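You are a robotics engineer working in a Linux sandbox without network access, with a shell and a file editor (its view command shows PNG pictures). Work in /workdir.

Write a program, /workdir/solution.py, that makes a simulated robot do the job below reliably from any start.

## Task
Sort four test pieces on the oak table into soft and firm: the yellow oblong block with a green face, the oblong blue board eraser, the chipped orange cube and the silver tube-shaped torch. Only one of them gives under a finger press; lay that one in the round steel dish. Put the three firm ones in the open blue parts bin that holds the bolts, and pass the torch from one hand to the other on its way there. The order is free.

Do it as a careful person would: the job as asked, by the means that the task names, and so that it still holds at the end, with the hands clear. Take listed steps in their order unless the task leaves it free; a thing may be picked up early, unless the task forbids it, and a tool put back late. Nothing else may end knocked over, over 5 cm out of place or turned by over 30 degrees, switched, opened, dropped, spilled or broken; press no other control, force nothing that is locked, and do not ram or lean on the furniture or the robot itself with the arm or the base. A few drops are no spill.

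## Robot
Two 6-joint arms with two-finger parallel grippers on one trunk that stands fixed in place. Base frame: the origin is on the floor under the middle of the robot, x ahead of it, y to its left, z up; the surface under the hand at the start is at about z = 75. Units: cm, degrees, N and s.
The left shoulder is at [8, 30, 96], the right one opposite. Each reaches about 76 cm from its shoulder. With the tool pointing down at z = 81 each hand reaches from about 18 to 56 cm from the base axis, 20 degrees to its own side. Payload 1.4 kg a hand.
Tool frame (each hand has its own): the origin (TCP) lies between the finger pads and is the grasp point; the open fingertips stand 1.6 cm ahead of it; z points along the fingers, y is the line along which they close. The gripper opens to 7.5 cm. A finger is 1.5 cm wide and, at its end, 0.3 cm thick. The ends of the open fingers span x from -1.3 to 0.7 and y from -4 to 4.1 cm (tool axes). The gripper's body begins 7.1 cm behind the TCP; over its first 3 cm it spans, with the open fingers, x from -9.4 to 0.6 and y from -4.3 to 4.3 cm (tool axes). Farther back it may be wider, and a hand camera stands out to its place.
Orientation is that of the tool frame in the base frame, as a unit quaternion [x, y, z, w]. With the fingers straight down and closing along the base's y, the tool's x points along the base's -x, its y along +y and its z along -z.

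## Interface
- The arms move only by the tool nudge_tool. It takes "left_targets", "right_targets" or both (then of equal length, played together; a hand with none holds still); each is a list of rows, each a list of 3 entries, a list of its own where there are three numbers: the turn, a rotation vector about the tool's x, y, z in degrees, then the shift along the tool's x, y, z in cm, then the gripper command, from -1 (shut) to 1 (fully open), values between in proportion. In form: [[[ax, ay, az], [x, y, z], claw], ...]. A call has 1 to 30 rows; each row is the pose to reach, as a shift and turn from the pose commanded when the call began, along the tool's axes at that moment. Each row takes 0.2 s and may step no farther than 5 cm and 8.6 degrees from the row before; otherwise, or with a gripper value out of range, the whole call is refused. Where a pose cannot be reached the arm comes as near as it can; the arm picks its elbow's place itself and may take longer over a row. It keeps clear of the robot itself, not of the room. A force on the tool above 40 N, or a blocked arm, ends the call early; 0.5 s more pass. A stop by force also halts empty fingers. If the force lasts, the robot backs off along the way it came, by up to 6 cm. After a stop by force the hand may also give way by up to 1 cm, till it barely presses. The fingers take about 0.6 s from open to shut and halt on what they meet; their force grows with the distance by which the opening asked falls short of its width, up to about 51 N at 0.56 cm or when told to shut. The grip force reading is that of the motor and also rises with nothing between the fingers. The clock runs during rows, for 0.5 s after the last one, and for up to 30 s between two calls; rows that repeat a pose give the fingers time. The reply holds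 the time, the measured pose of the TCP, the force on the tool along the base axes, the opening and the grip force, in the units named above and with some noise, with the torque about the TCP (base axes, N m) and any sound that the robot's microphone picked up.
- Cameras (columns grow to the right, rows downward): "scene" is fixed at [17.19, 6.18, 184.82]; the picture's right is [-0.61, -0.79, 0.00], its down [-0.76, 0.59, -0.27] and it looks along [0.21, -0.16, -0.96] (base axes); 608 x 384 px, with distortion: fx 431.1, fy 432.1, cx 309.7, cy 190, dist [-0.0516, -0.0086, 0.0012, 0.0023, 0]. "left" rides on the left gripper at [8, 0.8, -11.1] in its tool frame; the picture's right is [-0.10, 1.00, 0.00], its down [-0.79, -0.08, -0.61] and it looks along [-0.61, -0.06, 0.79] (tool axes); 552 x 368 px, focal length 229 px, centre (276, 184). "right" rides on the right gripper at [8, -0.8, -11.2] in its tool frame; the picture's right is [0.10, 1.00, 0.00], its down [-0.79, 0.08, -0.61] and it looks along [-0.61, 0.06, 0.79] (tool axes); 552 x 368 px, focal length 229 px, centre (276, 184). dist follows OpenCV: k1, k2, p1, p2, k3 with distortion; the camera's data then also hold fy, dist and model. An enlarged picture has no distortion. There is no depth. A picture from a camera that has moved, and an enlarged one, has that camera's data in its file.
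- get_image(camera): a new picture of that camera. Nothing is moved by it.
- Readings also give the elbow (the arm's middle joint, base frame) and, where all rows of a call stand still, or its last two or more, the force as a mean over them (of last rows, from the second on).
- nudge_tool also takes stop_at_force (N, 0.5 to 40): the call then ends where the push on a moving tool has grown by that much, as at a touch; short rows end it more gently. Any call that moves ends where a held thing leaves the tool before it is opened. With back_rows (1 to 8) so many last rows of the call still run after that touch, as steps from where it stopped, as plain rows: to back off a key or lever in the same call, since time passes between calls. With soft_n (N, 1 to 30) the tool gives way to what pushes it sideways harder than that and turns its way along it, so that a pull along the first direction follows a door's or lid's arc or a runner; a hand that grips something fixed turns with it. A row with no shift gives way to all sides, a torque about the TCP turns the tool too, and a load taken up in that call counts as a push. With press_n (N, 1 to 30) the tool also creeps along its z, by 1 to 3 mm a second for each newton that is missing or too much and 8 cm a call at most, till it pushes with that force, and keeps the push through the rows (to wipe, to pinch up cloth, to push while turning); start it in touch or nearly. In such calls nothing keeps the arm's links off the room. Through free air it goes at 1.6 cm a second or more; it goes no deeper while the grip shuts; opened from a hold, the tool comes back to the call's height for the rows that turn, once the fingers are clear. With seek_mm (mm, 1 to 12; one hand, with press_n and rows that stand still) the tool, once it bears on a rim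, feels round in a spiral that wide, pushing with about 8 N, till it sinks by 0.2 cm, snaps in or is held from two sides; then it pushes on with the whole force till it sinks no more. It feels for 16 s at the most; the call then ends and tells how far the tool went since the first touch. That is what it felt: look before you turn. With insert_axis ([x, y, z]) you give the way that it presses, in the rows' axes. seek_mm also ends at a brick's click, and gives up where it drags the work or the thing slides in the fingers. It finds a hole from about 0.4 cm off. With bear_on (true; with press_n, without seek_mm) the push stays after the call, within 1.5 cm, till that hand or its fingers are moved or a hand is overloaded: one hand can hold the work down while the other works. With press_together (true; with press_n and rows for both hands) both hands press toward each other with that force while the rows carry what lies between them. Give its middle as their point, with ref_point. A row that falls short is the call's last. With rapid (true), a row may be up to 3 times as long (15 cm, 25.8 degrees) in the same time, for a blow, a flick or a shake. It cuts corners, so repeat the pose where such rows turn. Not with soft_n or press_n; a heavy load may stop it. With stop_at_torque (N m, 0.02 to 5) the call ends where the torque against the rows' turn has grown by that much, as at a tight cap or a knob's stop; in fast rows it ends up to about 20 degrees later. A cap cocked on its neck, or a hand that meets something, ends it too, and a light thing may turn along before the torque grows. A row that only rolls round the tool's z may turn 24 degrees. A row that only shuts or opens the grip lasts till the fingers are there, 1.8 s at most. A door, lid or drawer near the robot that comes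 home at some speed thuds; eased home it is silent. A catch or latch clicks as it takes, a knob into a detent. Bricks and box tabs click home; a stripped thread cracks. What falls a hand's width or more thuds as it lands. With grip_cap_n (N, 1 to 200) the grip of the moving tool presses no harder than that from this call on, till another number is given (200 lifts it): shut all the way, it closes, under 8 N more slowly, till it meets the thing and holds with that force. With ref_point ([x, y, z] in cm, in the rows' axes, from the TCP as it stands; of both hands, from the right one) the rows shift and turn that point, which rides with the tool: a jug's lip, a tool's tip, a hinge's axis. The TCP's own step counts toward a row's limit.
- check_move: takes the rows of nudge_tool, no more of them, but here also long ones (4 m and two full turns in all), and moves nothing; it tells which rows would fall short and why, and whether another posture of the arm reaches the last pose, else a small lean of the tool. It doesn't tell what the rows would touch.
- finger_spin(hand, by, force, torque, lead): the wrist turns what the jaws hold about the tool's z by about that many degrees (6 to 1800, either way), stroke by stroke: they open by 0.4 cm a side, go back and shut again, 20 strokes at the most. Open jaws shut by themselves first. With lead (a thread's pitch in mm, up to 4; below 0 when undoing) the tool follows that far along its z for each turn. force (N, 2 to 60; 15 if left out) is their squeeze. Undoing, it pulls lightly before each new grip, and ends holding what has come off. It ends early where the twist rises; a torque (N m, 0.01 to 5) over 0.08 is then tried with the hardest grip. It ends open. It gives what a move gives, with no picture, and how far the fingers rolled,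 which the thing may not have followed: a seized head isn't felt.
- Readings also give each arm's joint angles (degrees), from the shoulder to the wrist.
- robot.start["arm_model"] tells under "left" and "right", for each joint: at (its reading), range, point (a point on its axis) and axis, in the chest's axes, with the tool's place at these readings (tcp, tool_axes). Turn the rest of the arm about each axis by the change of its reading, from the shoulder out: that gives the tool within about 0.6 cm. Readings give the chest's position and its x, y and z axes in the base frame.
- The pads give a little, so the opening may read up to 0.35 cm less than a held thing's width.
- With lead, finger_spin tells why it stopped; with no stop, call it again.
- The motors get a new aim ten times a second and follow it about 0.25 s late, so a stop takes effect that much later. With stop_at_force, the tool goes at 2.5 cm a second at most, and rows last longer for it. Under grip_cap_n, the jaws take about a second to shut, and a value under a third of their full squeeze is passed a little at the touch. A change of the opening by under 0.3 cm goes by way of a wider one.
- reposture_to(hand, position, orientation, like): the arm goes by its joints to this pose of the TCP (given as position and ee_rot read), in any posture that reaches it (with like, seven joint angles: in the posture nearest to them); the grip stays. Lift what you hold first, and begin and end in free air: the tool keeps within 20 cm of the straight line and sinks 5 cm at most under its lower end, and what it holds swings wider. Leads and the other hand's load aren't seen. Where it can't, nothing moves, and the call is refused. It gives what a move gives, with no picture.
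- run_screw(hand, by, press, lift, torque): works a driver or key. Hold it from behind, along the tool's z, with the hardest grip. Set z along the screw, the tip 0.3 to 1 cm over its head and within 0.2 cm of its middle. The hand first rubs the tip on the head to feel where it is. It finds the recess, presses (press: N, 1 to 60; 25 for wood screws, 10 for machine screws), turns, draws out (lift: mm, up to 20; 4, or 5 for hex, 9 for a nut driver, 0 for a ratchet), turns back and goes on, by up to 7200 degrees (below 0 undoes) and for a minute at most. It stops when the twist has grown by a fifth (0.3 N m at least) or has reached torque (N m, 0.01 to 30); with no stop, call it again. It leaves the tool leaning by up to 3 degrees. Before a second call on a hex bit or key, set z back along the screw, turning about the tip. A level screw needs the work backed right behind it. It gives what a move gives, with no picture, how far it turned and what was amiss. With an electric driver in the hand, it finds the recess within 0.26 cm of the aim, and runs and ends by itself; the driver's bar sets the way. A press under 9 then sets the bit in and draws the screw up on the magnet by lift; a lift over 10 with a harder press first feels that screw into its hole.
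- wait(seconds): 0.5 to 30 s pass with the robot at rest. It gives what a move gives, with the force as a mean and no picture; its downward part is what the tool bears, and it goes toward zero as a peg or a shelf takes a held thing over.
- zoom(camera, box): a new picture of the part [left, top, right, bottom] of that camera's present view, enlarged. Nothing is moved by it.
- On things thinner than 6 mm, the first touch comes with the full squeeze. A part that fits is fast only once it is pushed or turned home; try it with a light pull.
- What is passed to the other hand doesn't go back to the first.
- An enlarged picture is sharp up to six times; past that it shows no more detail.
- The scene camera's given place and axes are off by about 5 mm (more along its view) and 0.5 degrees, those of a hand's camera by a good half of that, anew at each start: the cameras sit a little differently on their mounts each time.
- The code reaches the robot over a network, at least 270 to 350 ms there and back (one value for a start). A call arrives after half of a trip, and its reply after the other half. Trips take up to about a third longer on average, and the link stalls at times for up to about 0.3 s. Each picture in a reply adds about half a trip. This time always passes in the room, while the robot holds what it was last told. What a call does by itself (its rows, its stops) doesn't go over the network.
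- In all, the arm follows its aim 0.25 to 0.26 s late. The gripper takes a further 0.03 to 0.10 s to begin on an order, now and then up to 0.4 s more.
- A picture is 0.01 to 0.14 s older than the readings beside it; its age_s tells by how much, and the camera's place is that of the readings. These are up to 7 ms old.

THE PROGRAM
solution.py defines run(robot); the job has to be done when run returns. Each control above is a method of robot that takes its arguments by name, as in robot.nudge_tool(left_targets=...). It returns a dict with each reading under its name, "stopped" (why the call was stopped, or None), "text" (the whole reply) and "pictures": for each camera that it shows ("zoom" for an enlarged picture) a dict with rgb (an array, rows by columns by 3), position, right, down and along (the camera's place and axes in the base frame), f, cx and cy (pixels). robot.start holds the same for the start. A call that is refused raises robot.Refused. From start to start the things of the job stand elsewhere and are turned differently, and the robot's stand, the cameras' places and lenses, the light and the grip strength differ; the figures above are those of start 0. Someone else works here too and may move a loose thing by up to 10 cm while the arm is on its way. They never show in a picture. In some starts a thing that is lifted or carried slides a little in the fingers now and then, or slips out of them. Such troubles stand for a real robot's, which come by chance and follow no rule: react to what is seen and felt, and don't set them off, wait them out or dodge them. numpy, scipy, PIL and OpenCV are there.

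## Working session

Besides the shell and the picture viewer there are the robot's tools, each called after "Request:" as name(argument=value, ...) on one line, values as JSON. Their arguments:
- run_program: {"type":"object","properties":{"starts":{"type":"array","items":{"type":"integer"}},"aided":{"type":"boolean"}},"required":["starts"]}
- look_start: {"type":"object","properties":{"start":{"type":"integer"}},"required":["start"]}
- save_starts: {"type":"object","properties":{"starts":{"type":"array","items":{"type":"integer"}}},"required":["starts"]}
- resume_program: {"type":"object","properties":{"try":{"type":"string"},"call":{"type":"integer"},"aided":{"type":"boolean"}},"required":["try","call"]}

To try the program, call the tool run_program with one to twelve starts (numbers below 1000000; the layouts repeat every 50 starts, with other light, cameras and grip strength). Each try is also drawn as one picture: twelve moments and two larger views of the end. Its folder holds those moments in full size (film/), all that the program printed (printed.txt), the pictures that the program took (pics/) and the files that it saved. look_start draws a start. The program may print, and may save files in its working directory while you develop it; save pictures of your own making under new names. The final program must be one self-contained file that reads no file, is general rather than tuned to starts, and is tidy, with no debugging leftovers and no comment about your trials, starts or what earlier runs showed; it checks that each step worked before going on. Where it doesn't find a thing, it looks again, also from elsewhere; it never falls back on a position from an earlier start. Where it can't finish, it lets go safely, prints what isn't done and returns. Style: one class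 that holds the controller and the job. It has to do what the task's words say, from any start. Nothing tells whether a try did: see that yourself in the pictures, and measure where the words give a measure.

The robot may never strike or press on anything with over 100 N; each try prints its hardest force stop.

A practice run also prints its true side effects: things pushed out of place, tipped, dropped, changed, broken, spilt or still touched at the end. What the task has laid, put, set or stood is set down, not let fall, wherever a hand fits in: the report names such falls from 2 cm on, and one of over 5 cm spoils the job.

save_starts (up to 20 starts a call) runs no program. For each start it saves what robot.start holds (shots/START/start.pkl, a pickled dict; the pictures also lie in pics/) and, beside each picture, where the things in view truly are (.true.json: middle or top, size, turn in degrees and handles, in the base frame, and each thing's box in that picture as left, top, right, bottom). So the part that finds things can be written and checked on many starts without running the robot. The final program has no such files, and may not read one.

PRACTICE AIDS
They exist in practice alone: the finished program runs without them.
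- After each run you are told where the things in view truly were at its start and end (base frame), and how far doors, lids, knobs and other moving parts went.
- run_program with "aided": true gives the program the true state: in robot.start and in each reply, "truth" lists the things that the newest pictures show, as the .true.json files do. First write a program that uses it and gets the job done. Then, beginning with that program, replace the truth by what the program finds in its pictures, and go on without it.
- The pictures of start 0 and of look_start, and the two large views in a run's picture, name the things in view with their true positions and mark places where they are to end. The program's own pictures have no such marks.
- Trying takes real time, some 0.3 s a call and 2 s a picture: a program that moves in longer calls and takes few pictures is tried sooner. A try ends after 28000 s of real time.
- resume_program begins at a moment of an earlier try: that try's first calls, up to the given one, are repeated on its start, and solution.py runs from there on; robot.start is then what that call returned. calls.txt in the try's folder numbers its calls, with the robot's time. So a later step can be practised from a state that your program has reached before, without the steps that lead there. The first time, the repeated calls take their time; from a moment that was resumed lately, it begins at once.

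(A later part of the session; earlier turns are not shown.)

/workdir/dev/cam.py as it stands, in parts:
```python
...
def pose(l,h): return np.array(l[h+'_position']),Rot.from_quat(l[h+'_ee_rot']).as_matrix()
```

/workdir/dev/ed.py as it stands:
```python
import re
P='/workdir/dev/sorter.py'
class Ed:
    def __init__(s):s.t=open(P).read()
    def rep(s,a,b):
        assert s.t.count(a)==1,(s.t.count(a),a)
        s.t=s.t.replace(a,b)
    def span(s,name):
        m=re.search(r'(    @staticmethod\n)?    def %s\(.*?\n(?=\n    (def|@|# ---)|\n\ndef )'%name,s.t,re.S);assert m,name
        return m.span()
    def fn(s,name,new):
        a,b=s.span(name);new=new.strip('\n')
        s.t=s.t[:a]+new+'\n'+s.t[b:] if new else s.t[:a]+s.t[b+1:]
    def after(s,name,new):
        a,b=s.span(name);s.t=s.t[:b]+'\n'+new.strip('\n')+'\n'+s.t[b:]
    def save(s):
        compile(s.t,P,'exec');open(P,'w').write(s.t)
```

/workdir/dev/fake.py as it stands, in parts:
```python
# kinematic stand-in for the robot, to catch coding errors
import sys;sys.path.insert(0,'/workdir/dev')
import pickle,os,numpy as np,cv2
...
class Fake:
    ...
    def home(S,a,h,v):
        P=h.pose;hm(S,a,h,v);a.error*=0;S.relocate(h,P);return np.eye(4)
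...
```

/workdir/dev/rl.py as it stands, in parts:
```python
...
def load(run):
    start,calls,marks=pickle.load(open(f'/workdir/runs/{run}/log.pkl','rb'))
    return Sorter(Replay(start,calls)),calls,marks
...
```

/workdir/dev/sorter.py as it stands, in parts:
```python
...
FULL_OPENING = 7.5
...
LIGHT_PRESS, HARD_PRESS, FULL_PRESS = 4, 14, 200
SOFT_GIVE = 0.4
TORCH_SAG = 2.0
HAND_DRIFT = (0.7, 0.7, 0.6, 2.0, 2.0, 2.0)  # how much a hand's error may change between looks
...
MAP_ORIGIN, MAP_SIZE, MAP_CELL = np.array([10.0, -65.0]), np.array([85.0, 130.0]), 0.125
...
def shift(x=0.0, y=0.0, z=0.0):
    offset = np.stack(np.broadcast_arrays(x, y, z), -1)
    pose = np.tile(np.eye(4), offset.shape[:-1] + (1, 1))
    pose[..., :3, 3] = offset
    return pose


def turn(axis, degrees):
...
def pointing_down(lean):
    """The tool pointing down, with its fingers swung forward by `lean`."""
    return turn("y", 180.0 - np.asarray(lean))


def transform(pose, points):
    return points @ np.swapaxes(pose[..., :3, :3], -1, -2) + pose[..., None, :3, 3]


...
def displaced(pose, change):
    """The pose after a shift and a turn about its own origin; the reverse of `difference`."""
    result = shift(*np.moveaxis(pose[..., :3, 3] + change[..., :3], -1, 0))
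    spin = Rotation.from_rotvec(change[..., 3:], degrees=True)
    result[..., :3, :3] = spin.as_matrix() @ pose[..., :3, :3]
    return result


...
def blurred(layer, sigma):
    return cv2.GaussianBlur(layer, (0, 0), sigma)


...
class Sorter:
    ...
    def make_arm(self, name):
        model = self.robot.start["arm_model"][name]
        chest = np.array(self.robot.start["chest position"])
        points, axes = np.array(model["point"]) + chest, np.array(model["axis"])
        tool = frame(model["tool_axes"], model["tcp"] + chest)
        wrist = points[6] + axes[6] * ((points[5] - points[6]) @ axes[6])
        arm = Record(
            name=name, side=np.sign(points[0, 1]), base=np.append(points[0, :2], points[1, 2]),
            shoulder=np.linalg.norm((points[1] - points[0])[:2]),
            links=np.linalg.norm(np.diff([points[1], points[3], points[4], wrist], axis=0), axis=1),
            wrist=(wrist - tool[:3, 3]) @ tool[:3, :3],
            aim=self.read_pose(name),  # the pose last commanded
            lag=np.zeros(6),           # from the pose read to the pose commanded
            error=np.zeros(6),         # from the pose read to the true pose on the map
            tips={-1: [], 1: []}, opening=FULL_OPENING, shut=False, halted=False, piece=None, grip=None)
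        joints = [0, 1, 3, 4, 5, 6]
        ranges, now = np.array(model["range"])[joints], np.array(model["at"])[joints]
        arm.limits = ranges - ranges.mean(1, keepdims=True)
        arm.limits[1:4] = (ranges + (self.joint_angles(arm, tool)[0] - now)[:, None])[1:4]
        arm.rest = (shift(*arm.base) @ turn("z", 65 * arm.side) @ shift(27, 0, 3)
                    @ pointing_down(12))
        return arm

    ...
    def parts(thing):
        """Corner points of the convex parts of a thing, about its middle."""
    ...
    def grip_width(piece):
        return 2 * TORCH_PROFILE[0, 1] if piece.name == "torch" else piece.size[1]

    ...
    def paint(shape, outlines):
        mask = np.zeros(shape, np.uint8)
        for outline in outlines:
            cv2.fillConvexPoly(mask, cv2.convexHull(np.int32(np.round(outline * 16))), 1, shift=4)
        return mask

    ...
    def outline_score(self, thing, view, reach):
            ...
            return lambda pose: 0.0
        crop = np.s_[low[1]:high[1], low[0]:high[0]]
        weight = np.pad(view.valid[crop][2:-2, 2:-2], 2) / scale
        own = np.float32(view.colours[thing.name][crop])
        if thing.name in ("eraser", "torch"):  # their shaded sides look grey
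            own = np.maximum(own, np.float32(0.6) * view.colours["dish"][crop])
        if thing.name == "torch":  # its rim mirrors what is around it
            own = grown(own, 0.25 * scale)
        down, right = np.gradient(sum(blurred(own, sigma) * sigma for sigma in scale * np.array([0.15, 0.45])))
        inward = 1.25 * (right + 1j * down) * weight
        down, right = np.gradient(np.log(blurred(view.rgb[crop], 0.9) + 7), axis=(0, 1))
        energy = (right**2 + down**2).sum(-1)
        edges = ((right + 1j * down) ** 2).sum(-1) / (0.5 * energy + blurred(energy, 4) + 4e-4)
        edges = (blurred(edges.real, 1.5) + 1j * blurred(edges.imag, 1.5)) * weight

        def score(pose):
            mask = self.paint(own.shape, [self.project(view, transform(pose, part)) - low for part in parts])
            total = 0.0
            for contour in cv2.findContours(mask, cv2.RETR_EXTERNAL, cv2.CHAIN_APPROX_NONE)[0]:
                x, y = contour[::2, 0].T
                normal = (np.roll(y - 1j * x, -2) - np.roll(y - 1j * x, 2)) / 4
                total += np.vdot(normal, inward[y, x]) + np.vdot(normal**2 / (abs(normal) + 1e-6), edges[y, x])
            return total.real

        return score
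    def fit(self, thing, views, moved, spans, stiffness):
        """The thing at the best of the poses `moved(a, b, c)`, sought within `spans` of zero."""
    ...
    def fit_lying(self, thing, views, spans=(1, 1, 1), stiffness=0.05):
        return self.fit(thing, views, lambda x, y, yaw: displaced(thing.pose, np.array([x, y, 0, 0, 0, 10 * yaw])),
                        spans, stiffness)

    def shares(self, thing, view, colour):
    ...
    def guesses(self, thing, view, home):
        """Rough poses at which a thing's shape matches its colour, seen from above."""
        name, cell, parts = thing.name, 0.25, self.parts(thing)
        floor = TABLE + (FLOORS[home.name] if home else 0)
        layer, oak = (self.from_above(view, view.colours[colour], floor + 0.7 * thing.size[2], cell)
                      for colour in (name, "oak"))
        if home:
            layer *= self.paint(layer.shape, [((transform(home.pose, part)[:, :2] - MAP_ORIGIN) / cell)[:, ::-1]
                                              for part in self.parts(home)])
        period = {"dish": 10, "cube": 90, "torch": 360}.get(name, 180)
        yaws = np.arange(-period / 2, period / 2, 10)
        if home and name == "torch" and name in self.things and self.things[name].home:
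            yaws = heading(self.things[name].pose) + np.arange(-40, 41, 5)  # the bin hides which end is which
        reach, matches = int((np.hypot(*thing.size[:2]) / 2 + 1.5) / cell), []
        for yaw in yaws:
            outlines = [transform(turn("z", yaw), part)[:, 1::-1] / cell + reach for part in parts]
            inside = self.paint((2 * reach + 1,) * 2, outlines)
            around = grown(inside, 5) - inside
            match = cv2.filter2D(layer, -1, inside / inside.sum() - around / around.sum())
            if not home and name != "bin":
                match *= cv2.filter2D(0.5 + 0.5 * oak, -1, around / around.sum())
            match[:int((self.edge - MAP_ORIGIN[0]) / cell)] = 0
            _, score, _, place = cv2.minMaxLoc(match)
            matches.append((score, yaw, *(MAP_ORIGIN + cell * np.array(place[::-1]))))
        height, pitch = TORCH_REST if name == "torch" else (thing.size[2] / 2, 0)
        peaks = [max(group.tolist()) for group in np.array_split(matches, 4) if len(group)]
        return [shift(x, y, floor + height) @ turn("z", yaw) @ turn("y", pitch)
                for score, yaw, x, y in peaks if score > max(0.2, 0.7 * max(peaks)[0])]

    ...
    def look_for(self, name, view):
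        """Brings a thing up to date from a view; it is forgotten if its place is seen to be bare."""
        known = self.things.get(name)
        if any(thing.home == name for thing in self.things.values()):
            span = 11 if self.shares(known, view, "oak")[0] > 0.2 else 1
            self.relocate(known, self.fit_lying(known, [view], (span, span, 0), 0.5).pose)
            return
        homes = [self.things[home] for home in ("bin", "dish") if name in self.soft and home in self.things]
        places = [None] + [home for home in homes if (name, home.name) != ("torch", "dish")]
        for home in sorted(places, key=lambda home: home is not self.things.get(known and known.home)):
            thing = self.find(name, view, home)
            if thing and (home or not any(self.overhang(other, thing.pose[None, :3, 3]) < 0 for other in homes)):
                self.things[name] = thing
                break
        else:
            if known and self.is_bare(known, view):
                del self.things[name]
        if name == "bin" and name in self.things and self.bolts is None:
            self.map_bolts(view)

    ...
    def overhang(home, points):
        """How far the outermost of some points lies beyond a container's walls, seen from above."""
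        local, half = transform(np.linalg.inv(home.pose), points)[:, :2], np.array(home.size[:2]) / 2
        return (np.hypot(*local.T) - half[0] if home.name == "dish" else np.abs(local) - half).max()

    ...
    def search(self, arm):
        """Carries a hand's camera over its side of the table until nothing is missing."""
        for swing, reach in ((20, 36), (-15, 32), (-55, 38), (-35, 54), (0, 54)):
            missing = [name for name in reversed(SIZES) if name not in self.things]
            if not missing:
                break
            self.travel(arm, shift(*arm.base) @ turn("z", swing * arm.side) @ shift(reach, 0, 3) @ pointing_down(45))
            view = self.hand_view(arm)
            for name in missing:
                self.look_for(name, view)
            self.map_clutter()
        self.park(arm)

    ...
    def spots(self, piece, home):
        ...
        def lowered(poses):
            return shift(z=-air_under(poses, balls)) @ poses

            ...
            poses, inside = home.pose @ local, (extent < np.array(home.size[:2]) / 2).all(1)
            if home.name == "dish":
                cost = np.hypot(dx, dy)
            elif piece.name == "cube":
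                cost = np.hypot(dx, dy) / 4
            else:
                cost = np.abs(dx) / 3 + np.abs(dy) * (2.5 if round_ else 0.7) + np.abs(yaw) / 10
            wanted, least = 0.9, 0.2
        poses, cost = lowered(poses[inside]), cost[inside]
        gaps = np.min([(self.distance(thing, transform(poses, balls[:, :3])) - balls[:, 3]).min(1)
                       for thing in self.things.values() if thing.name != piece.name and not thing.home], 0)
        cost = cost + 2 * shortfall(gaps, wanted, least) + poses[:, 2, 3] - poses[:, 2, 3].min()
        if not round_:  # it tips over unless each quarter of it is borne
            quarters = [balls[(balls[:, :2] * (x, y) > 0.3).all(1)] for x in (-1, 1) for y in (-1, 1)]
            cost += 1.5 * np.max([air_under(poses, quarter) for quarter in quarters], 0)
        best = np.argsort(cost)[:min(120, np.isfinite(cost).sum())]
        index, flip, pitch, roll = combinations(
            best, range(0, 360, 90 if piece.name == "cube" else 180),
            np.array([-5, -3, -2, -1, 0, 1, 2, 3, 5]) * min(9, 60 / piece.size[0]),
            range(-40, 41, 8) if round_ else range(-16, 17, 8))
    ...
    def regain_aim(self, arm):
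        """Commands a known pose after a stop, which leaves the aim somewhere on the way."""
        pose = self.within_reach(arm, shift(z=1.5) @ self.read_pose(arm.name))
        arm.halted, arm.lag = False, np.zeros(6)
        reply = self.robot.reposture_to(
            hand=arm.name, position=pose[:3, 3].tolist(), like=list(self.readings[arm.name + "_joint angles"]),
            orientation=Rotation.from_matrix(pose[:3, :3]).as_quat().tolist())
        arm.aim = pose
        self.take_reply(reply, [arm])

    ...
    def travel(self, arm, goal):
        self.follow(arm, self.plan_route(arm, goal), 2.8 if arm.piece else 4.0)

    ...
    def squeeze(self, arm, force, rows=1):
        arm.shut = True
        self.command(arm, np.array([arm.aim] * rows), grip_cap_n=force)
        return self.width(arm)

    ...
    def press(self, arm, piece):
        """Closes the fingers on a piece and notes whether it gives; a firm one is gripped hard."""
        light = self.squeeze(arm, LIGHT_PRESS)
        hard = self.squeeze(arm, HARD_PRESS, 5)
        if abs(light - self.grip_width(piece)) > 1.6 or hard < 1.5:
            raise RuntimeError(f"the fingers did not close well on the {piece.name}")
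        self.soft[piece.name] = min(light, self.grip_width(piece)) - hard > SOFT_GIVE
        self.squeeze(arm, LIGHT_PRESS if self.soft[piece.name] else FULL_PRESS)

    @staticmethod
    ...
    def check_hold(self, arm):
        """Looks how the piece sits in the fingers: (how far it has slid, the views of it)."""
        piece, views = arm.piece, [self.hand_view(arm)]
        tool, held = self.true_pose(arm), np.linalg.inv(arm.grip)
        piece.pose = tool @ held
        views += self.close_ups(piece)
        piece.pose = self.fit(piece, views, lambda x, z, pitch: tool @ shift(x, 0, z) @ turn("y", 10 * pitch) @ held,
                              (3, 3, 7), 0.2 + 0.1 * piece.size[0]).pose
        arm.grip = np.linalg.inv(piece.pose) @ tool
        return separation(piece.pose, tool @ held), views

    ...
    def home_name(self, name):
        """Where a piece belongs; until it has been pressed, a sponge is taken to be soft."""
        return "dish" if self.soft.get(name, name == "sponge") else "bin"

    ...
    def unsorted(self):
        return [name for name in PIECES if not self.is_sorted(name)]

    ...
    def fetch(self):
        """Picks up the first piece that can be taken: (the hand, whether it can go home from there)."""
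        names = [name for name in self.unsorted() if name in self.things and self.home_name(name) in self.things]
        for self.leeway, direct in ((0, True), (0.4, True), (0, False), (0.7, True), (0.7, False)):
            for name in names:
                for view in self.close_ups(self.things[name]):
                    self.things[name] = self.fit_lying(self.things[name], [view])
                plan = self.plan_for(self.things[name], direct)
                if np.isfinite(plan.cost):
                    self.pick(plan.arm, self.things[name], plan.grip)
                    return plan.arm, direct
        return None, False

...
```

```bash
cd /workdir; grep -n "PRINT\|squeeze\|INHAND" runs/016_start60/log.txt | cut -c1-170; echo; grep -n -B6 -A10 "not where" runs/016_start61/log.txt runs/016_start59/log.txt | cut -c18-200
```

```text
25: 16   33.2    squeeze r (4,) 5.64 3.7 [ 40.5  -22.48  77.4 ] [39.8, -22.1, 76.6] None None
26: 17   35.0    squeeze r (14, 5) 4.29 7.3 [ 40.48 -22.37  77.4 ] [39.8, -22.1, 76.6] None None
27: 18   36.1    squeeze r (4,) 3.83 8.5 [ 40.6  -22.4   77.44] [39.9, -22.1, 76.7] None None
28: 19   38.2    INHAND r [1.14 0.26 0.65] [0.66 0.   0.56] 3.81
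73: 54  104.7    squeeze l (4,) 2.98 5.9 [26.8  -3.79 77.13] [26.6, -3.4, 76.5] 89.0 0
74: 55  106.6    squeeze l (14, 5) 2.95 15.3 [26.8  -3.79 77.12] [26.6, -3.4, 76.5] 89.0 0
75: 56  107.7    squeeze l (200,) 2.91 53.6 [26.8  -3.79 77.12] [26.6, -3.4, 76.5] 89.0 0
76: 57  109.8    INHAND l [ 0.34 -0.15  0.61] [0.15 0.   0.6 ] 2.91
82: 62  119.0    INHAND l [ 1.33 -1.15  0.58] [-0.03 -0.    0.83] 2.91
87: 66  123.7    INHAND l [ 0.23 -0.18  0.84] [-0.08 -0.    1.2 ] 2.91
122: 94  178.7    squeeze l (4,) 2.98 6.0 [45.04 30.54 76.88] [42.8, 32.8, 77.2] 136.0 0
123: 95  180.6    squeeze l (14, 5) 2.97 15.7 [45.04 30.54 76.88] [42.8, 32.8, 77.2] 136.0 0
124: 96  181.7    squeeze l (200,) 2.94 54.2 [45.05 30.54 76.88] [42.8, 32.8, 77.2] 136.0 0
125: 97  183.8    INHAND l [3.06 0.03 1.71] [ 3.35 -0.   -0.46] 3.03
127: 98  185.0    INHAND l [2.94 0.09 2.78] [ 3.35 -0.   -0.46] 0.0
129: 98  185.0  PRINT Trying again: the torch has slipped out of the left hand.
153:117  226.2    squeeze l (4,) 2.98 6.5 [44.89 30.   76.98] [42.5, 32.3, 77.2] 137.0 0
154:118  228.1    squeeze l (14, 5) 2.97 16.3 [44.92 30.   77.  ] [42.5, 32.3, 77.2] 137.0 0
155:119  229.8    squeeze l (200,) 2.92 53.7 [44.92 29.99 76.99] [42.5, 32.3, 77.2] 137.0 0
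156:120  232.7    INHAND l [3.08 0.18 2.8 ] [ 3.52 -0.   -0.39] 0.0
158:120  232.7  PRINT Trying again: the torch has slipped out of the left hand.
182:139  272.1    squeeze l (4,) 2.98 3.1 [44.47 29.68 76.81] [42.1, 32.0, 77.2] 136.0 0
183:140  274.0    squeeze l (14, 5) 2.97 16.0 [44.48 29.65 76.81] [42.1, 32.0, 77.2] 136.0 0
184:141  275.6    squeeze l (200,) 2.94 54.2 [44.47 29.65 76.81] [42.1, 32.0, 77.2] 136.0 0
185:142  277.6    INHAND l [ 3.02  0.19 -0.62] [ 3.46 -0.   -0.57] 2.94
191:147  290.6    INHAND l [1.5  1.55 0.58] [ 3.22 -0.   -0.14] 2.94
196:152  300.9    INHAND l [ 3.27  0.03 -0.56] [ 3.47 -0.   -0.23] 2.94
204:161  315.9    squeeze r (14,) 2.92 11.7 [36.73  0.53 82.88] [37.3, 1.5, 83.3] -149.0 57
205:162  317.4    squeeze r (200,) 2.9 53.7 [36.72  0.54 82.88] [37.3, 1.5, 83.3] -149.0 57
206:163  319.9    INHAND r [-0.67  0.4   0.97] [-0.63  0.    0.67] 2.9
218:173  342.6    INHAND r [-0.42  0.72 -0.08] [-1.3  0.   1.2] 2.9
255:204  403.9    squeeze l (4,) 4.96 21.2 [32.7  17.39 77.  ] [32.9, 17.6, 76.5] -101.0 0
256:205  405.8    squeeze l (14, 5) 4.96 15.5 [32.73 17.47 77.  ] [32.9, 17.6, 76.5] -101.0 0
257:206  407.4    squeeze l (200,) 4.92 53.4 [32.72 17.44 77.  ] [32.9, 17.6, 76.5] -101.0 0
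258:207  409.5    INHAND l [0.26 0.29 0.42] [0.12 0.   0.49] 4.92
264:212  419.8    INHAND l [0.25 0.4  1.21] [-0.13  0.    1.12] 4.92
269:216  424.6    INHAND l [-0.12 -0.29  0.25] [0.02 0.   1.  ] 4.92
294:235  455.7  PRINT All four pieces are sorted.

log.txt-85- 69  117.5  fit cube [-0.02  0.06  0.    0.    0.    0.  ] [0.86]
log.txt-86- 69  117.5  plan_carry cube 1.9 left [0.  0.  0.7] [-0.17  0.   -0.98]
log.txt-87- 69  117.5  pick left cube [0.  0.  0.7]
log.txt-88- 70  130.0    travel l [23.   -0.06 84.2 ] miss [-0.   0.2  0.2  0.1 -0.4  0. ] lag [0. 0. 0.] n 1 Fz 0.9
log.txt-89- 72  131.4    look l [ 1.63  2.15 -0.12  2.14  1.14 -2.11] True [1, 2]
log.txt-90- 72  131.4    fit cube [-0.11 -0.04  0.    0.    0.    0.  ] [0.0]
log.txt:91: 72  131.4  PRINT Trying again: the cube is not where it was.
log.txt-92- 72  131.4  recover
log.txt-93- 75  143.1    travel l [17.43 54.46 99.  ] miss [ 0.4  0.2 -0.   0.2 -0.3 -0.1] lag [0. 0. 0.] n 1 Fz 0.5
log.txt-94- 75  143.1  survey
log.txt-95- 79  143.1     dish [ 40.19 -14.75  77.1 ] 1 14.8 0.44  [39.3, -15.6, 77.1] -158.0 0
log.txt-96- 79  143.1     bin [50.81  3.74 79.5 ] -1 14.0 0.91  [50.0, 3.0, 79.5] -90.0 0
log.txt-97- 79  143.1     eraser [26.19 11.06 76.5 ] 28 5.0 0.77  [25.1, 10.4, 76.5] 28.0 0
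log.txt-98- 79  143.1     torch [36.   32.   76.94] -66 4.4 0.65  [35.0, 31.5, 77.2] -66.0 0
log.txt-99- 79  143.1     cube [29.69  1.12 76.5 ] -23 3.0 0.78  [28.7, 0.3, 76.5] 68.0 0
log.txt-100- 79  143.1     sponge [ 40.12 -14.94  78.  ] -86 6.6 0.9 dish [39.3, -15.8, 78.0] None None
log.txt-101- 80  143.1  fit cube [ 0.  -0.   0.   0.   0.   1.2] [0.83]

log.txt-126-102  177.3  fit torch [ 0.  0.  0. -0.  0. -0.] [0.68]
log.txt-127-102  177.3  plan_relay torch 8.7 left [1.  0.  0.2] [ 0.17  0.   -0.98]
log.txt-128-102  177.3  pick left torch [1.  0.  0.2]
log.txt-129-103  194.3    travel l [38.96 25.98 84.19] miss [ 0.   0.1  0.2 -0.4 -0.5  0. ] lag [0. 0. 0.] n 1 Fz 1.8
log.txt-130-105  195.6    look l [-0.58  1.57 -0.01  0.34  5.27 -0.86] True [4, 4]
log.txt-131-105  195.6    fit torch [-0.04  0.32  0.    0.5   0.    9.49] [0.0]
log.txt:132:105  195.6  PRINT Trying again: the torch is not where it was.
log.txt-133-105  195.6  recover
log.txt-134-107  203.4    travel l [17.41 54.45 99.  ] miss [ 0.  -0.1 -0.4 -0.6  0.5  0.3] lag [0. 0. 0.] n 1 Fz -2.1
log.txt-135-107  203.4  survey
log.txt-136-111  203.4     dish [ 56.13 -16.99  77.1 ] -13 14.8 0.38  [56.3, -17.4, 77.1] 70.0 0
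log.txt-137-111  203.4     bin [55.06  3.75 79.5 ] -1 14.0 0.87  [55.0, 3.0, 79.5] -90.0 0
log.txt-138-111  203.4     eraser [30.56  2.38 76.5 ] -109 5.0 0.76  [30.9, 1.5, 76.5] -107.0 0
log.txt-139-111  203.4     torch [44.63 32.07 76.94] 70 4.4 0.7  [44.6, 30.9, 77.2] 70.0 0
log.txt-140-111  203.4     cube [47.69  2.87 76.8 ] -1 3.0 0.65 bin [48.0, 2.1, 76.8] 89.0 0
log.txt-141-111  203.4     sponge [ 56.69 -16.62  78.  ] 41 6.6 0.93 dish [56.9, -17.2, 78.0] None None
log.txt-142-112  203.4  fit torch [-0.11 -0.04  0.01  0.    0.    0.  ] [0.68]
```

View /workdir/runs/016_start60/film.png

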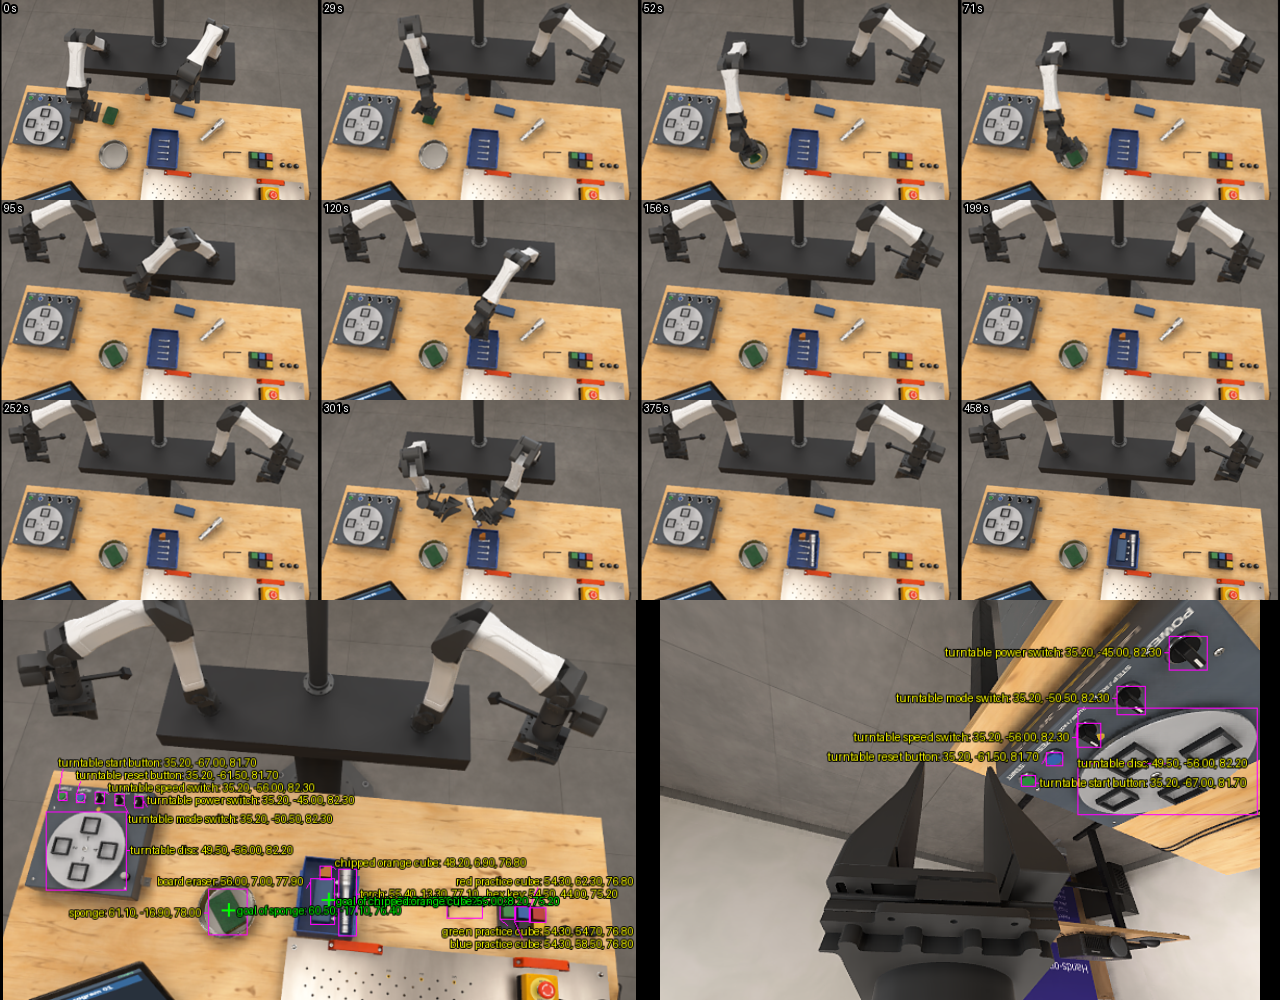

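```bash
cd /workdir; cat dev/slips; python - <<'EOF'
import glob,re
for f in sorted(glob.glob('runs/01[0-46]_*/log.txt')):
    L=open(f).read().split('\n')
    for i,l in enumerate(L):
        if 'plan_relay' in l and 'inf' not in l:
            nxt=L[i+1:i+22]
            j=next((k for k,x in enumerate(nxt) if 'hand_over' in x or 'PRINT' in x),None)
            print(f[5:-8],l[12:].strip(),'|',nxt[j][12:70].strip() if j is not None else '')
EOF
```

```text
#!/bin/bash
for f in "$@"; do echo -n "$(dirname $f | sed 's/runs.//; s/_start/:/') "; grep "pick .* torch\|slipped\|hand_over" $f | sed 's/  */ /g; s/\[ /[/' | awk '/pick/{printf " %s%s", substr($4,1,1),$6} /slipped/{printf " SLIP"} /hand_over/{printf " ok"} END{printf " | "}'; done; echo
010_start0 plan_relay torch 7.8 left [-3.5  0.   0.2] [-0.17  0.   -0.98] | hand_over left
010_start11 plan_relay torch 8.2 left [-3.5  0.   0.2] [-0.17  0.   -0.98] | hand_over left
010_start3 plan_relay torch 9.5 left [-3.5  0.   0.2] [ 0.5   0.   -0.87] | hand_over left
010_start4 plan_relay torch 7.5 left [-3.5  0.   0.2] [-0.17  0.   -0.98] | PRINT Trying again: the torch has slipped out of the left
010_start4 plan_relay torch 7.5 left [-3.5  0.   0.2] [-0.17  0.   -0.98] | hand_over left
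010_start5 plan_relay torch 7.2 left [1.  0.  0.2] [ 0.17  0.   -0.98] | hand_over left
010_start6 plan_relay torch 7.4 left [-4.5  0.   0.2] [ 0.34  0.   -0.94] | PRINT Trying again: the torch is not where it was.
010_start6 plan_relay torch 7.4 left [-4.5  0.   0.2] [ 0.34  0.   -0.94] | hand_over left
012_start10 plan_relay torch 7.7 left [-3.5  0.   0.2] [-0.17  0.   -0.98] | hand_over left
012_start12 plan_relay torch 8.4 left [-4.5  0.   0.2] [ 0.5   0.   -0.87] | hand_over left
012_start13 plan_relay torch 7.9 left [1.  0.  0.2] [ 0.17  0.   -0.98] | hand_over left
012_start14 plan_relay torch 9.2 left [-4.5  0.   0.2] [ 0.34  0.   -0.94] | hand_over left
012_start3 plan_relay torch 7.0 left [1.  0.  0.2] [ 0.17  0.   -0.98] | 
012_start7 plan_relay torch 7.6 left [-3.5  0.   0.2] [-0.17  0.   -0.98] | hand_over left
012_start8 plan_relay torch 9.9 left [1.  0.  0.2] [ 0.  0. -1.] | hand_over left
012_start9 plan_relay torch 8.0 left [-3.5  0.   0.2] [-0.17  0.   -0.98] | PRINT Trying again: the torch is not where it was.
012_start9 plan_relay torch 8.0 left [-3.5  0.   0.2] [-0.17  0.   -0.98] | hand_over left
013_start1 plan_relay torch 8.4 left [-3.5  0.   0.2] [-0.34  0.   -0.94] | hand_over left
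013_start15 plan_relay torch 7.5 left [-3.5  0.   0.2] [-0.34  0.   -0.94] | hand_over left
013_start16 plan_relay torch 8.2 left [-3.5  0.   0.2] [-0.34  0.   -0.94] | PRINT Trying again: the torch has slipped out of the left
013_start16 plan_relay torch 8.2 left [-3.5  0.   0.2] [-0.34  0.   -0.94] | PRINT Trying again: the torch has slipped out of the left
013_start16 plan_relay torch 8.2 left [-3.5  0.   0.2] [-0.34  0.   -0.94] | PRINT Trying again: the torch has slipped out of the left
013_start16 plan_relay torch 8.2 left [-3.5  0.   0.2] [-0.34  0.   -0.94] | hand_over left
013_start17 plan_relay torch 9.1 left [1.  0.  0.2] [ 0.17  0.   -0.98] | hand_over left
013_start18 plan_relay torch 7.6 left [1.  0.  0.2] [ 0.17  0.   -0.98] | hand_over left
013_start19 plan_relay torch 7.9 left [-3.5  0.   0.2] [-0.17  0.   -0.98] | hand_over left
013_start2 plan_relay torch 7.7 left [1.  0.  0.2] [ 0.17  0.   -0.98] | hand_over left
013_start53 plan_relay torch 7.9 left [1.  0.  0.2] [ 0.34  0.   -0.94] | PRINT Trying again: the torch is not where it was.
013_start53 plan_relay torch 7.9 left [1.  0.  0.2] [ 0.34  0.   -0.94] | hand_over left
014_start54 plan_relay torch 7.3 left [-3.5  0.   0.2] [-0.17  0.   -0.98] | PRINT Trying again: the torch has slipped out of the left
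014_start54 plan_relay torch 7.3 left [-3.5  0.   0.2] [-0.17  0.   -0.98] | hand_over left
014_start55 plan_relay torch 9.8 left [1.  0.  0.2] [ 0.17  0.   -0.98] | hand_over left
014_start58 plan_relay torch 9.2 left [-3.5  0.   0.2] [-0.5   0.   -0.87] | hand_over left
014_start61 plan_relay torch 7.9 left [-3.5  0.   0.2] [-0.17  0.   -0.98] | hand_over left
014_start62 plan_relay torch 7.6 left [1.  0.  0.2] [ 0.17  0.   -0.98] | hand_over left
014_start66 plan_relay torch 8.7 left [-3.5  0.   0.2] [-0.34  0.   -0.94] | hand_over left
014_start67 plan_relay torch 9.0 left [1.  0.  0.2] [ 0.17  0.   -0.98] | hand_over left
014_start68 plan_relay torch 9.2 left [-3.5  0.   0.2] [-0.34  0.   -0.94] | hand_over left
016_start50 plan_relay torch 8.2 left [-3.5  0.   0.2] [-0.17  0.   -0.98] | hand_over left
016_start52 plan_relay torch 9.2 left [1.  0.  0.2] [ 0.17  0.   -0.98] | hand_over left
016_start57 plan_relay torch 8.2 left [-3.5  0.   0.2] [-0.34  0.   -0.94] | hand_over left
016_start59 plan_relay torch 8.7 left [1.  0.  0.2] [ 0.17  0.   -0.98] | PRINT Trying again: the torch is not where it was.
016_start59 plan_relay torch 8.6 left [1.  0.  0.2] [ 0.17  0.   -0.98] | hand_over left
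016_start60 plan_relay torch 8.2 left [-3.5  0.   0.2] [-0.17  0.   -0.98] | PRINT Trying again: the torch has slipped out of the left
016_start60 plan_relay torch 8.2 left [-3.5  0.   0.2] [-0.17  0.   -0.98] | PRINT Trying again: the torch has slipped out of the left
016_start60 plan_relay torch 8.2 left [-3.5  0.   0.2] [-0.17  0.   -0.98] | hand_over left
016_start61 plan_relay torch 7.9 left [-3.5  0.   0.2] [-0.17  0.   -0.98] | hand_over left
```

```bash
cd /workdir; python - <<'EOF'
import pickle,numpy as np,sys
sys.path.insert(0,'dev')
st,calls,marks=pickle.load(open('runs/016_start60/log.pkl','rb'))
for i in list(range(93,99))+list(range(116,121))+list(range(138,145)):
    n,k,o=calls[i]
    if 'left_position' not in o: continue
    t=[t for t in o.get('truth') or [] if t['name']=='torch']
    print(i+1,n,len(k.get('left_targets',[])),o['time_s'],o['left_position'],o['left_gripper_width'],o['left_finger_force'],o['left_ft_force'],t and (t[0]['centre'],t[0].get('tilt')),o['stopped'],[ (a,b) for a,b in o.items() if 'sound' in a or 'heard' in a])
print(calls[96][2]['text'][:1500])
EOF
```

```text
94 nudge_tool 1 178.7 [45.4, 30.61, 77.3] 2.98 6.0 [-2.2, -0.6, 3.4] ([42.8, 32.8, 77.2], 0) None []
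95 nudge_tool 5 180.6 [45.4, 30.61, 77.3] 2.97 15.7 [-3.5, -0.2, 1.2] ([42.8, 32.8, 77.2], 0) None []
96 nudge_tool 1 181.7 [45.41, 30.61, 77.3] 2.94 54.2 [-3.0, -0.7, 1.6] ([42.8, 32.8, 77.2], 0) None []
97 nudge_tool 6 183.8 [44.77, 30.53, 80.32] 3.03 0.1 [3.3, -0.3, -3.4] ([42.1, 32.5, 77.9], 7) None []
98 nudge_tool 4 185.0 [44.95, 30.45, 80.69] 0.0 43.6 [5.1, -0.4, -0.4] ([42.5, 32.3, 77.2], 0) stopped in row 2 (left hand): the held thing left the tool; the commanded pose is now the measured one []
99 wait 0 187.8 [44.93, 30.5, 80.67] 0.0 43.4 [0.0, 0.8, 0.1] ([42.5, 32.3, 77.2], 0) None []
117 nudge_tool 1 226.2 [45.27, 29.83, 77.39] 2.98 6.5 [-3.5, 1.1, 1.1] ([42.5, 32.3, 77.2], 0) None []
118 nudge_tool 5 228.1 [45.3, 29.83, 77.41] 2.97 16.3 [0.7, -0.2, 1.7] ([42.5, 32.3, 77.2], 0) None []
119 nudge_tool 1 229.8 [45.3, 29.82, 77.4] 2.92 53.7 [0.3, -0.3, 1.5] ([42.5, 32.3, 77.2], 0) None []
120 nudge_tool 6 232.7 [44.67, 29.81, 80.72] 0.0 43.5 [0.4, 0.1, 0.4] ([42.1, 32.0, 77.2], 0) stopped in row 6 (left hand): the held thing left the tool; the commanded pose is now the measured one []
121 wait 0 235.5 [44.67, 29.81, 80.73] 0.0 43.0 [-1.0, -0.5, -0.3] ([42.1, 32.0, 77.2], 0) None []
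139 nudge_tool 1 272.1 [44.83, 29.56, 77.21] 2.98 3.1 [-1.3, -0.7, 2.0] ([42.1, 32.0, 77.2], 0) None []
140 nudge_tool 5 274.0 [44.84, 29.53, 77.21] 2.97 16.0 [0.8, 0.4, 2.9] ([42.1, 32.0, 77.2], 0) None []
141 nudge_tool 1 275.6 [44.83, 29.53, 77.21] 2.94 54.2 [-0.7, -0.4, 1.3] ([42.1, 32.0, 77.2], 0) None []
142 nudge_tool 6 277.6 [44.11, 29.49, 80.31] 2.94 54.6 [0.6, -0.3, -4.3] ([41.4, 31.9, 80.2], 2) None []
143 nudge_tool 4 279.3 [44.87, 29.46, 81.57] 2.94 54.4 [3.3, 1.1, -3.8] ([42.1, 31.9, 81.4], 1) None []
144 wait 0 280.7 [44.87, 29.46, 81.58] 2.94 54.7 [2.6, 0.3, -3.1] ([42.1, 31.9, 81.4], 1) None []
time_s: 183.8
left_position: [44.77, 30.53, 80.32]
left_ee_rot: [0.385, 0.919, -0.003, 0.087]
left_ft_force: [3.3, -0.3, -3.4]
left_ft_torque: [0.02, -0.07, -0.05]
left_gripper_width: 3.03
left_finger_force: 0.1
left_joint angles: [2.0, 33.5, 0.0, 102.0, 35.2, 86.2, -43.2]
left_elbow: [22.58, 29.41, 118.01]
right_position: [17.66, -54.53, 98.51]
right_ee_rot: [0.518, 0.848, -0.069, 0.093]
right_ft_force: [0.0, -1.1, 0.3]
right_ft_torque: [-0.01, -0.04, -0.01]
right_gripper_width: 7.5
right_finger_force: 0.0
right_joint angles: [-63.8, -2.7, 0.0, 105.3, 64.2, 91.0, -1.0]
right_elbow: [6.29, -30.69, 122.41]
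left joints allow a turn about the tool's z of: [70.0, -170.0]
chest position: [0.02, -0.01, 95.97]
chest axes: [[1.0, 0.0, 0.0], [0.0, 1.0, 0.0], [0.0, 0.0, 1.0]]
```

```bash
cd /workdir; python - <<'EOF'
import glob,re,collections
D=collections.defaultdict(list)
for f in sorted(glob.glob('runs/01[0-46]_*/log.txt')):
    L=open(f).read().split('\n');name=None;w=[]
    for l in L:
        m=re.search(r' pick \w+ (\w+)',l)
        if m:name=m[1];w=[]
        m=re.search(r'squeeze \w (?:\(.*?\)|\d+) ([\d.]+) ([\d.]+)',l)
        if m and name:
            w.append(float(m[1]))
            if len(w)==3:D[name].append(w);name=None
import numpy as np
for n,w in D.items():
    w=np.array(w);print(n,len(w),'light',w[:,0].min(),w[:,0].max(),'give',(w[:,0]-w[:,1]).min().round(2),(w[:,0]-w[:,1]).max().round(2),'last',w[:,2].min(),w[:,2].max())
print(np.array(D['sponge']).T)
EOF
```

```text
sponge 40 light 5.6 5.98 give 1.28 2.05 last 2.79 4.32
cube 36 light 2.96 3.0 give 0.0 0.05 last 2.88 2.92
torch 43 light 2.96 3.75 give 0.0 0.78 last 2.9 2.96
eraser 36 light 4.96 5.25 give 0.0 0.06 last 4.88 5.15
[[5.98 5.92 5.81 5.8  5.98 5.81 5.8  5.81 5.81 5.83 5.81 5.82 5.82 5.97
  5.97 5.82 5.82 5.84 5.97 5.73 5.6  5.81 5.81 5.97 5.82 5.8  5.97 5.83
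  5.86 5.97 5.97 5.83 5.98 5.98 5.83 5.98 5.82 5.81 5.64 5.97]
 [4.62 4.4  4.39 4.42 4.55 4.45 4.42 4.48 4.46 3.95 4.37 4.16 4.49 4.58
  4.39 4.5  4.49 4.52 4.68 4.32 3.58 4.45 4.37 4.54 4.38 4.38 3.92 4.47
  4.47 4.41 4.32 4.53 4.53 4.55 4.35 4.   4.54 4.14 4.29 4.41]
 [4.32 3.52 4.06 3.95 4.07 4.1  4.06 4.18 4.16 3.52 4.03 3.26 4.03 4.25
  4.08 4.19 4.03 4.2  3.81 3.84 2.79 3.97 3.89 4.2  3.96 4.03 3.13 4.
  4.15 3.42 3.65 4.24 3.71 4.21 4.05 3.25 4.22 3.98 3.83 4.09]]
```

```bash
cd /workdir/dev; cat > /tmp/e2.py <<'EOF'
import sys; sys.path.insert(0,'/workdir/dev')
from ed import Ed
e=Ed()
e.rep("SOFT_GIVE = 0.4","SOFT_GIVE = 0.7  # a soft piece gives more than this between the light press and the hard one")
e.rep("TORCH_SAG = 2.0","TORCH_SAG = 2.0  # how far a hand sinks under its command with the torch in it")
e.rep("""        self.soft[piece.name] = min(light, self.grip_width(piece)) - hard > SOFT_GIVE
        self.squeeze(arm, LIGHT_PRESS if self.soft[piece.name] else FULL_PRESS)
""","""        gives = min(light, self.grip_width(piece)) - hard > SOFT_GIVE
        if gives and any(soft for name, soft in self.soft.items() if name != piece.name):
            raise RuntimeError(f"the {piece.name} shifted while it was pressed")
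        self.soft[piece.name] = gives
        self.squeeze(arm, LIGHT_PRESS if gives else FULL_PRESS)
""")
e.rep("""        poses, cost = lowered(poses[inside]), cost[inside]
""","""        poses, cost = lowered(poses[inside]), cost[inside]
        if not inside.any():
            return poses, cost
""")
e.rep("""        down, right = np.gradient(sum(blurred(own, sigma) * sigma for sigma in scale * np.array([0.15, 0.45])))
""","""        down, right = np.gradient(sum(blurred(own, sigma) * sigma for sigma in (0.15 * scale, 0.45 * scale)))
""")
e.rep("""                total += np.vdot(normal, inward[y, x]) + np.vdot(normal**2 / (abs(normal) + 1e-6), edges[y, x])
""","""                total += np.vdot(normal, inward[y, x])
                total += np.vdot(normal**2 / (abs(normal) + 1e-6), edges[y, x])
""")
e.rep("""        return self.fit(thing, views, lambda x, y, yaw: displaced(thing.pose, np.array([x, y, 0, 0, 0, 10 * yaw])),
                        spans, stiffness)
""","""        def slid(x, y, yaw):
            return displaced(thing.pose, np.array([x, y, 0, 0, 0, 10 * yaw]))

        return self.fit(thing, views, slid, spans, stiffness)
""")
e.rep("""            layer *= self.paint(layer.shape, [((transform(home.pose, part)[:, :2] - MAP_ORIGIN) / cell)[:, ::-1]
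                                              for part in self.parts(home)])
""","""            corners = [transform(home.pose, part)[:, :2] - MAP_ORIGIN for part in self.parts(home)]
            layer *= self.paint(layer.shape, [points[:, ::-1] / cell for points in corners])
""")
e.rep("""            if thing and (home or not any(self.overhang(other, thing.pose[None, :3, 3]) < 0 for other in homes)):
""","""            if thing and (home or all(self.overhang(other, thing.pose[None, :3, 3]) > 0 for other in homes)):
""")
e.rep("""            self.travel(arm, shift(*arm.base) @ turn("z", swing * arm.side) @ shift(reach, 0, 3) @ pointing_down(45))
""","""            place = shift(*arm.base) @ turn("z", swing * arm.side) @ shift(reach, 0, 3)
            self.travel(arm, place @ pointing_down(45))
""")
e.rep("""            hand=arm.name, position=pose[:3, 3].tolist(), like=list(self.readings[arm.name + "_joint angles"]),
            orientation=Rotation.from_matrix(pose[:3, :3]).as_quat().tolist())
""","""            hand=arm.name, position=pose[:3, 3].tolist(),
            orientation=Rotation.from_matrix(pose[:3, :3]).as_quat().tolist(),
            like=list(self.readings[arm.name + "_joint angles"]))
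""")
e.rep("""        piece.pose = self.fit(piece, views, lambda x, z, pitch: tool @ shift(x, 0, z) @ turn("y", 10 * pitch) @ held,
                              (3, 3, 7), 0.2 + 0.1 * piece.size[0]).pose
""","""
        def slid(x, z, pitch):
            return tool @ shift(x, 0, z) @ turn("y", 10 * pitch) @ held

        piece.pose = self.fit(piece, views, slid, (3, 3, 7), 0.2 + 0.1 * piece.size[0]).pose
""")
e.rep("""        names = [name for name in self.unsorted() if name in self.things and self.home_name(name) in self.things]
""","""        names = [name for name in self.unsorted()
                 if name in self.things and self.home_name(name) in self.things]
""")
e.rep("""            tips={-1: [], 1: []}, opening=FULL_OPENING, shut=False, halted=False, piece=None, grip=None)
""","""            tips={-1: [], 1: []},      # where the camera has seen each fingertip
            opening=FULL_OPENING,      # of the fingers while they are not shut
            shut=False, halted=False, piece=None, grip=None)
""")
e.save()
EOF
python /tmp/e2.py; awk 'length>110' sorter.py; sed -n 17,44p sorter.py; time python fake.py 53 | tail -5
```

```text
TABLE = 75.0
PIECES = ("sponge", "cube", "torch", "eraser")
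SIZES = {"sponge": (9.6, 6.6, 3.2), "cube": (3.0, 3.0, 3.0), "torch": (16.7, 4.4, 4.4),
         "eraser": (11.2, 5.0, 3.0), "bin": (20.0, 14.0, 9.0), "dish": (14.8, 14.8, 4.2)}
CORNER_RADIUS = {"sponge": 0.9, "cube": 0.05, "eraser": 0.7, "dish": 7.4}
TORCH_PROFILE = np.array([(-8.35, 1.5), (2.4, 1.5), (4.1, 2.2), (8.35, 2.2)])  # along, radius
TORCH_REST = (1.94, -3.0)  # height of the middle and pitch when it lies on head and tail
FLOORS = {"bin": 0.3, "dish": 1.4}
BOLT_HEIGHT = 1.5
CLUTTER_HEIGHT = 8.0
SLOTS = {"cube": (-7.2, -1.5), "torch": (0.0, 4.0), "eraser": (1.0, -1.0), "sponge": (1.0, -1.0)}

FULL_OPENING = 7.5
FINGERTIP = (0.4, 0.22, 1.6)  # tool x, offset from the pad, tool z
FINGER_OUTLINE = np.array([  # tool x, tool z, thickness
    (0.6, -6.3, 2.8), (0.6, -5.0, 2.8), (0.6, -2.5, 1.5), (0.6, 1.6, 0.3), (-0.7, 1.6, 0.3),
    (-5.3, -2.9, 1.6), (-7.2, -4.0, 2.2), (-9.4, -4.6, 2.4), (-9.4, -6.3, 2.6), (0.6, -4.6, 2.6)])
SHELF = ((2.0, 0.0, 82.0), (14.0, 42.0, 3.5))  # the robot's own: middle, half size
LIGHT_PRESS, HARD_PRESS, FULL_PRESS = 4, 14, 200
SOFT_GIVE = 0.7  # a soft piece gives more than this between the light press and the hard one
TORCH_SAG = 2.0  # how far a hand sinks under its command with the torch in it
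HAND_DRIFT = (0.7, 0.7, 0.6, 2.0, 2.0, 2.0)  # how much a hand's error may change between looks
ATTEMPTS = 30

MAP_ORIGIN, MAP_SIZE, MAP_CELL = np.array([10.0, -65.0]), np.array([85.0, 130.0]), 0.125
FLOOR_CELL = 0.1
FLOOR_GRID = np.moveaxis(np.mgrid[-9:9:FLOOR_CELL, -6:6:FLOOR_CELL], 0, -1)

All four pieces are sorted.
real	0m44.180s
user	0m44.366s
sys	0m2.950s
```

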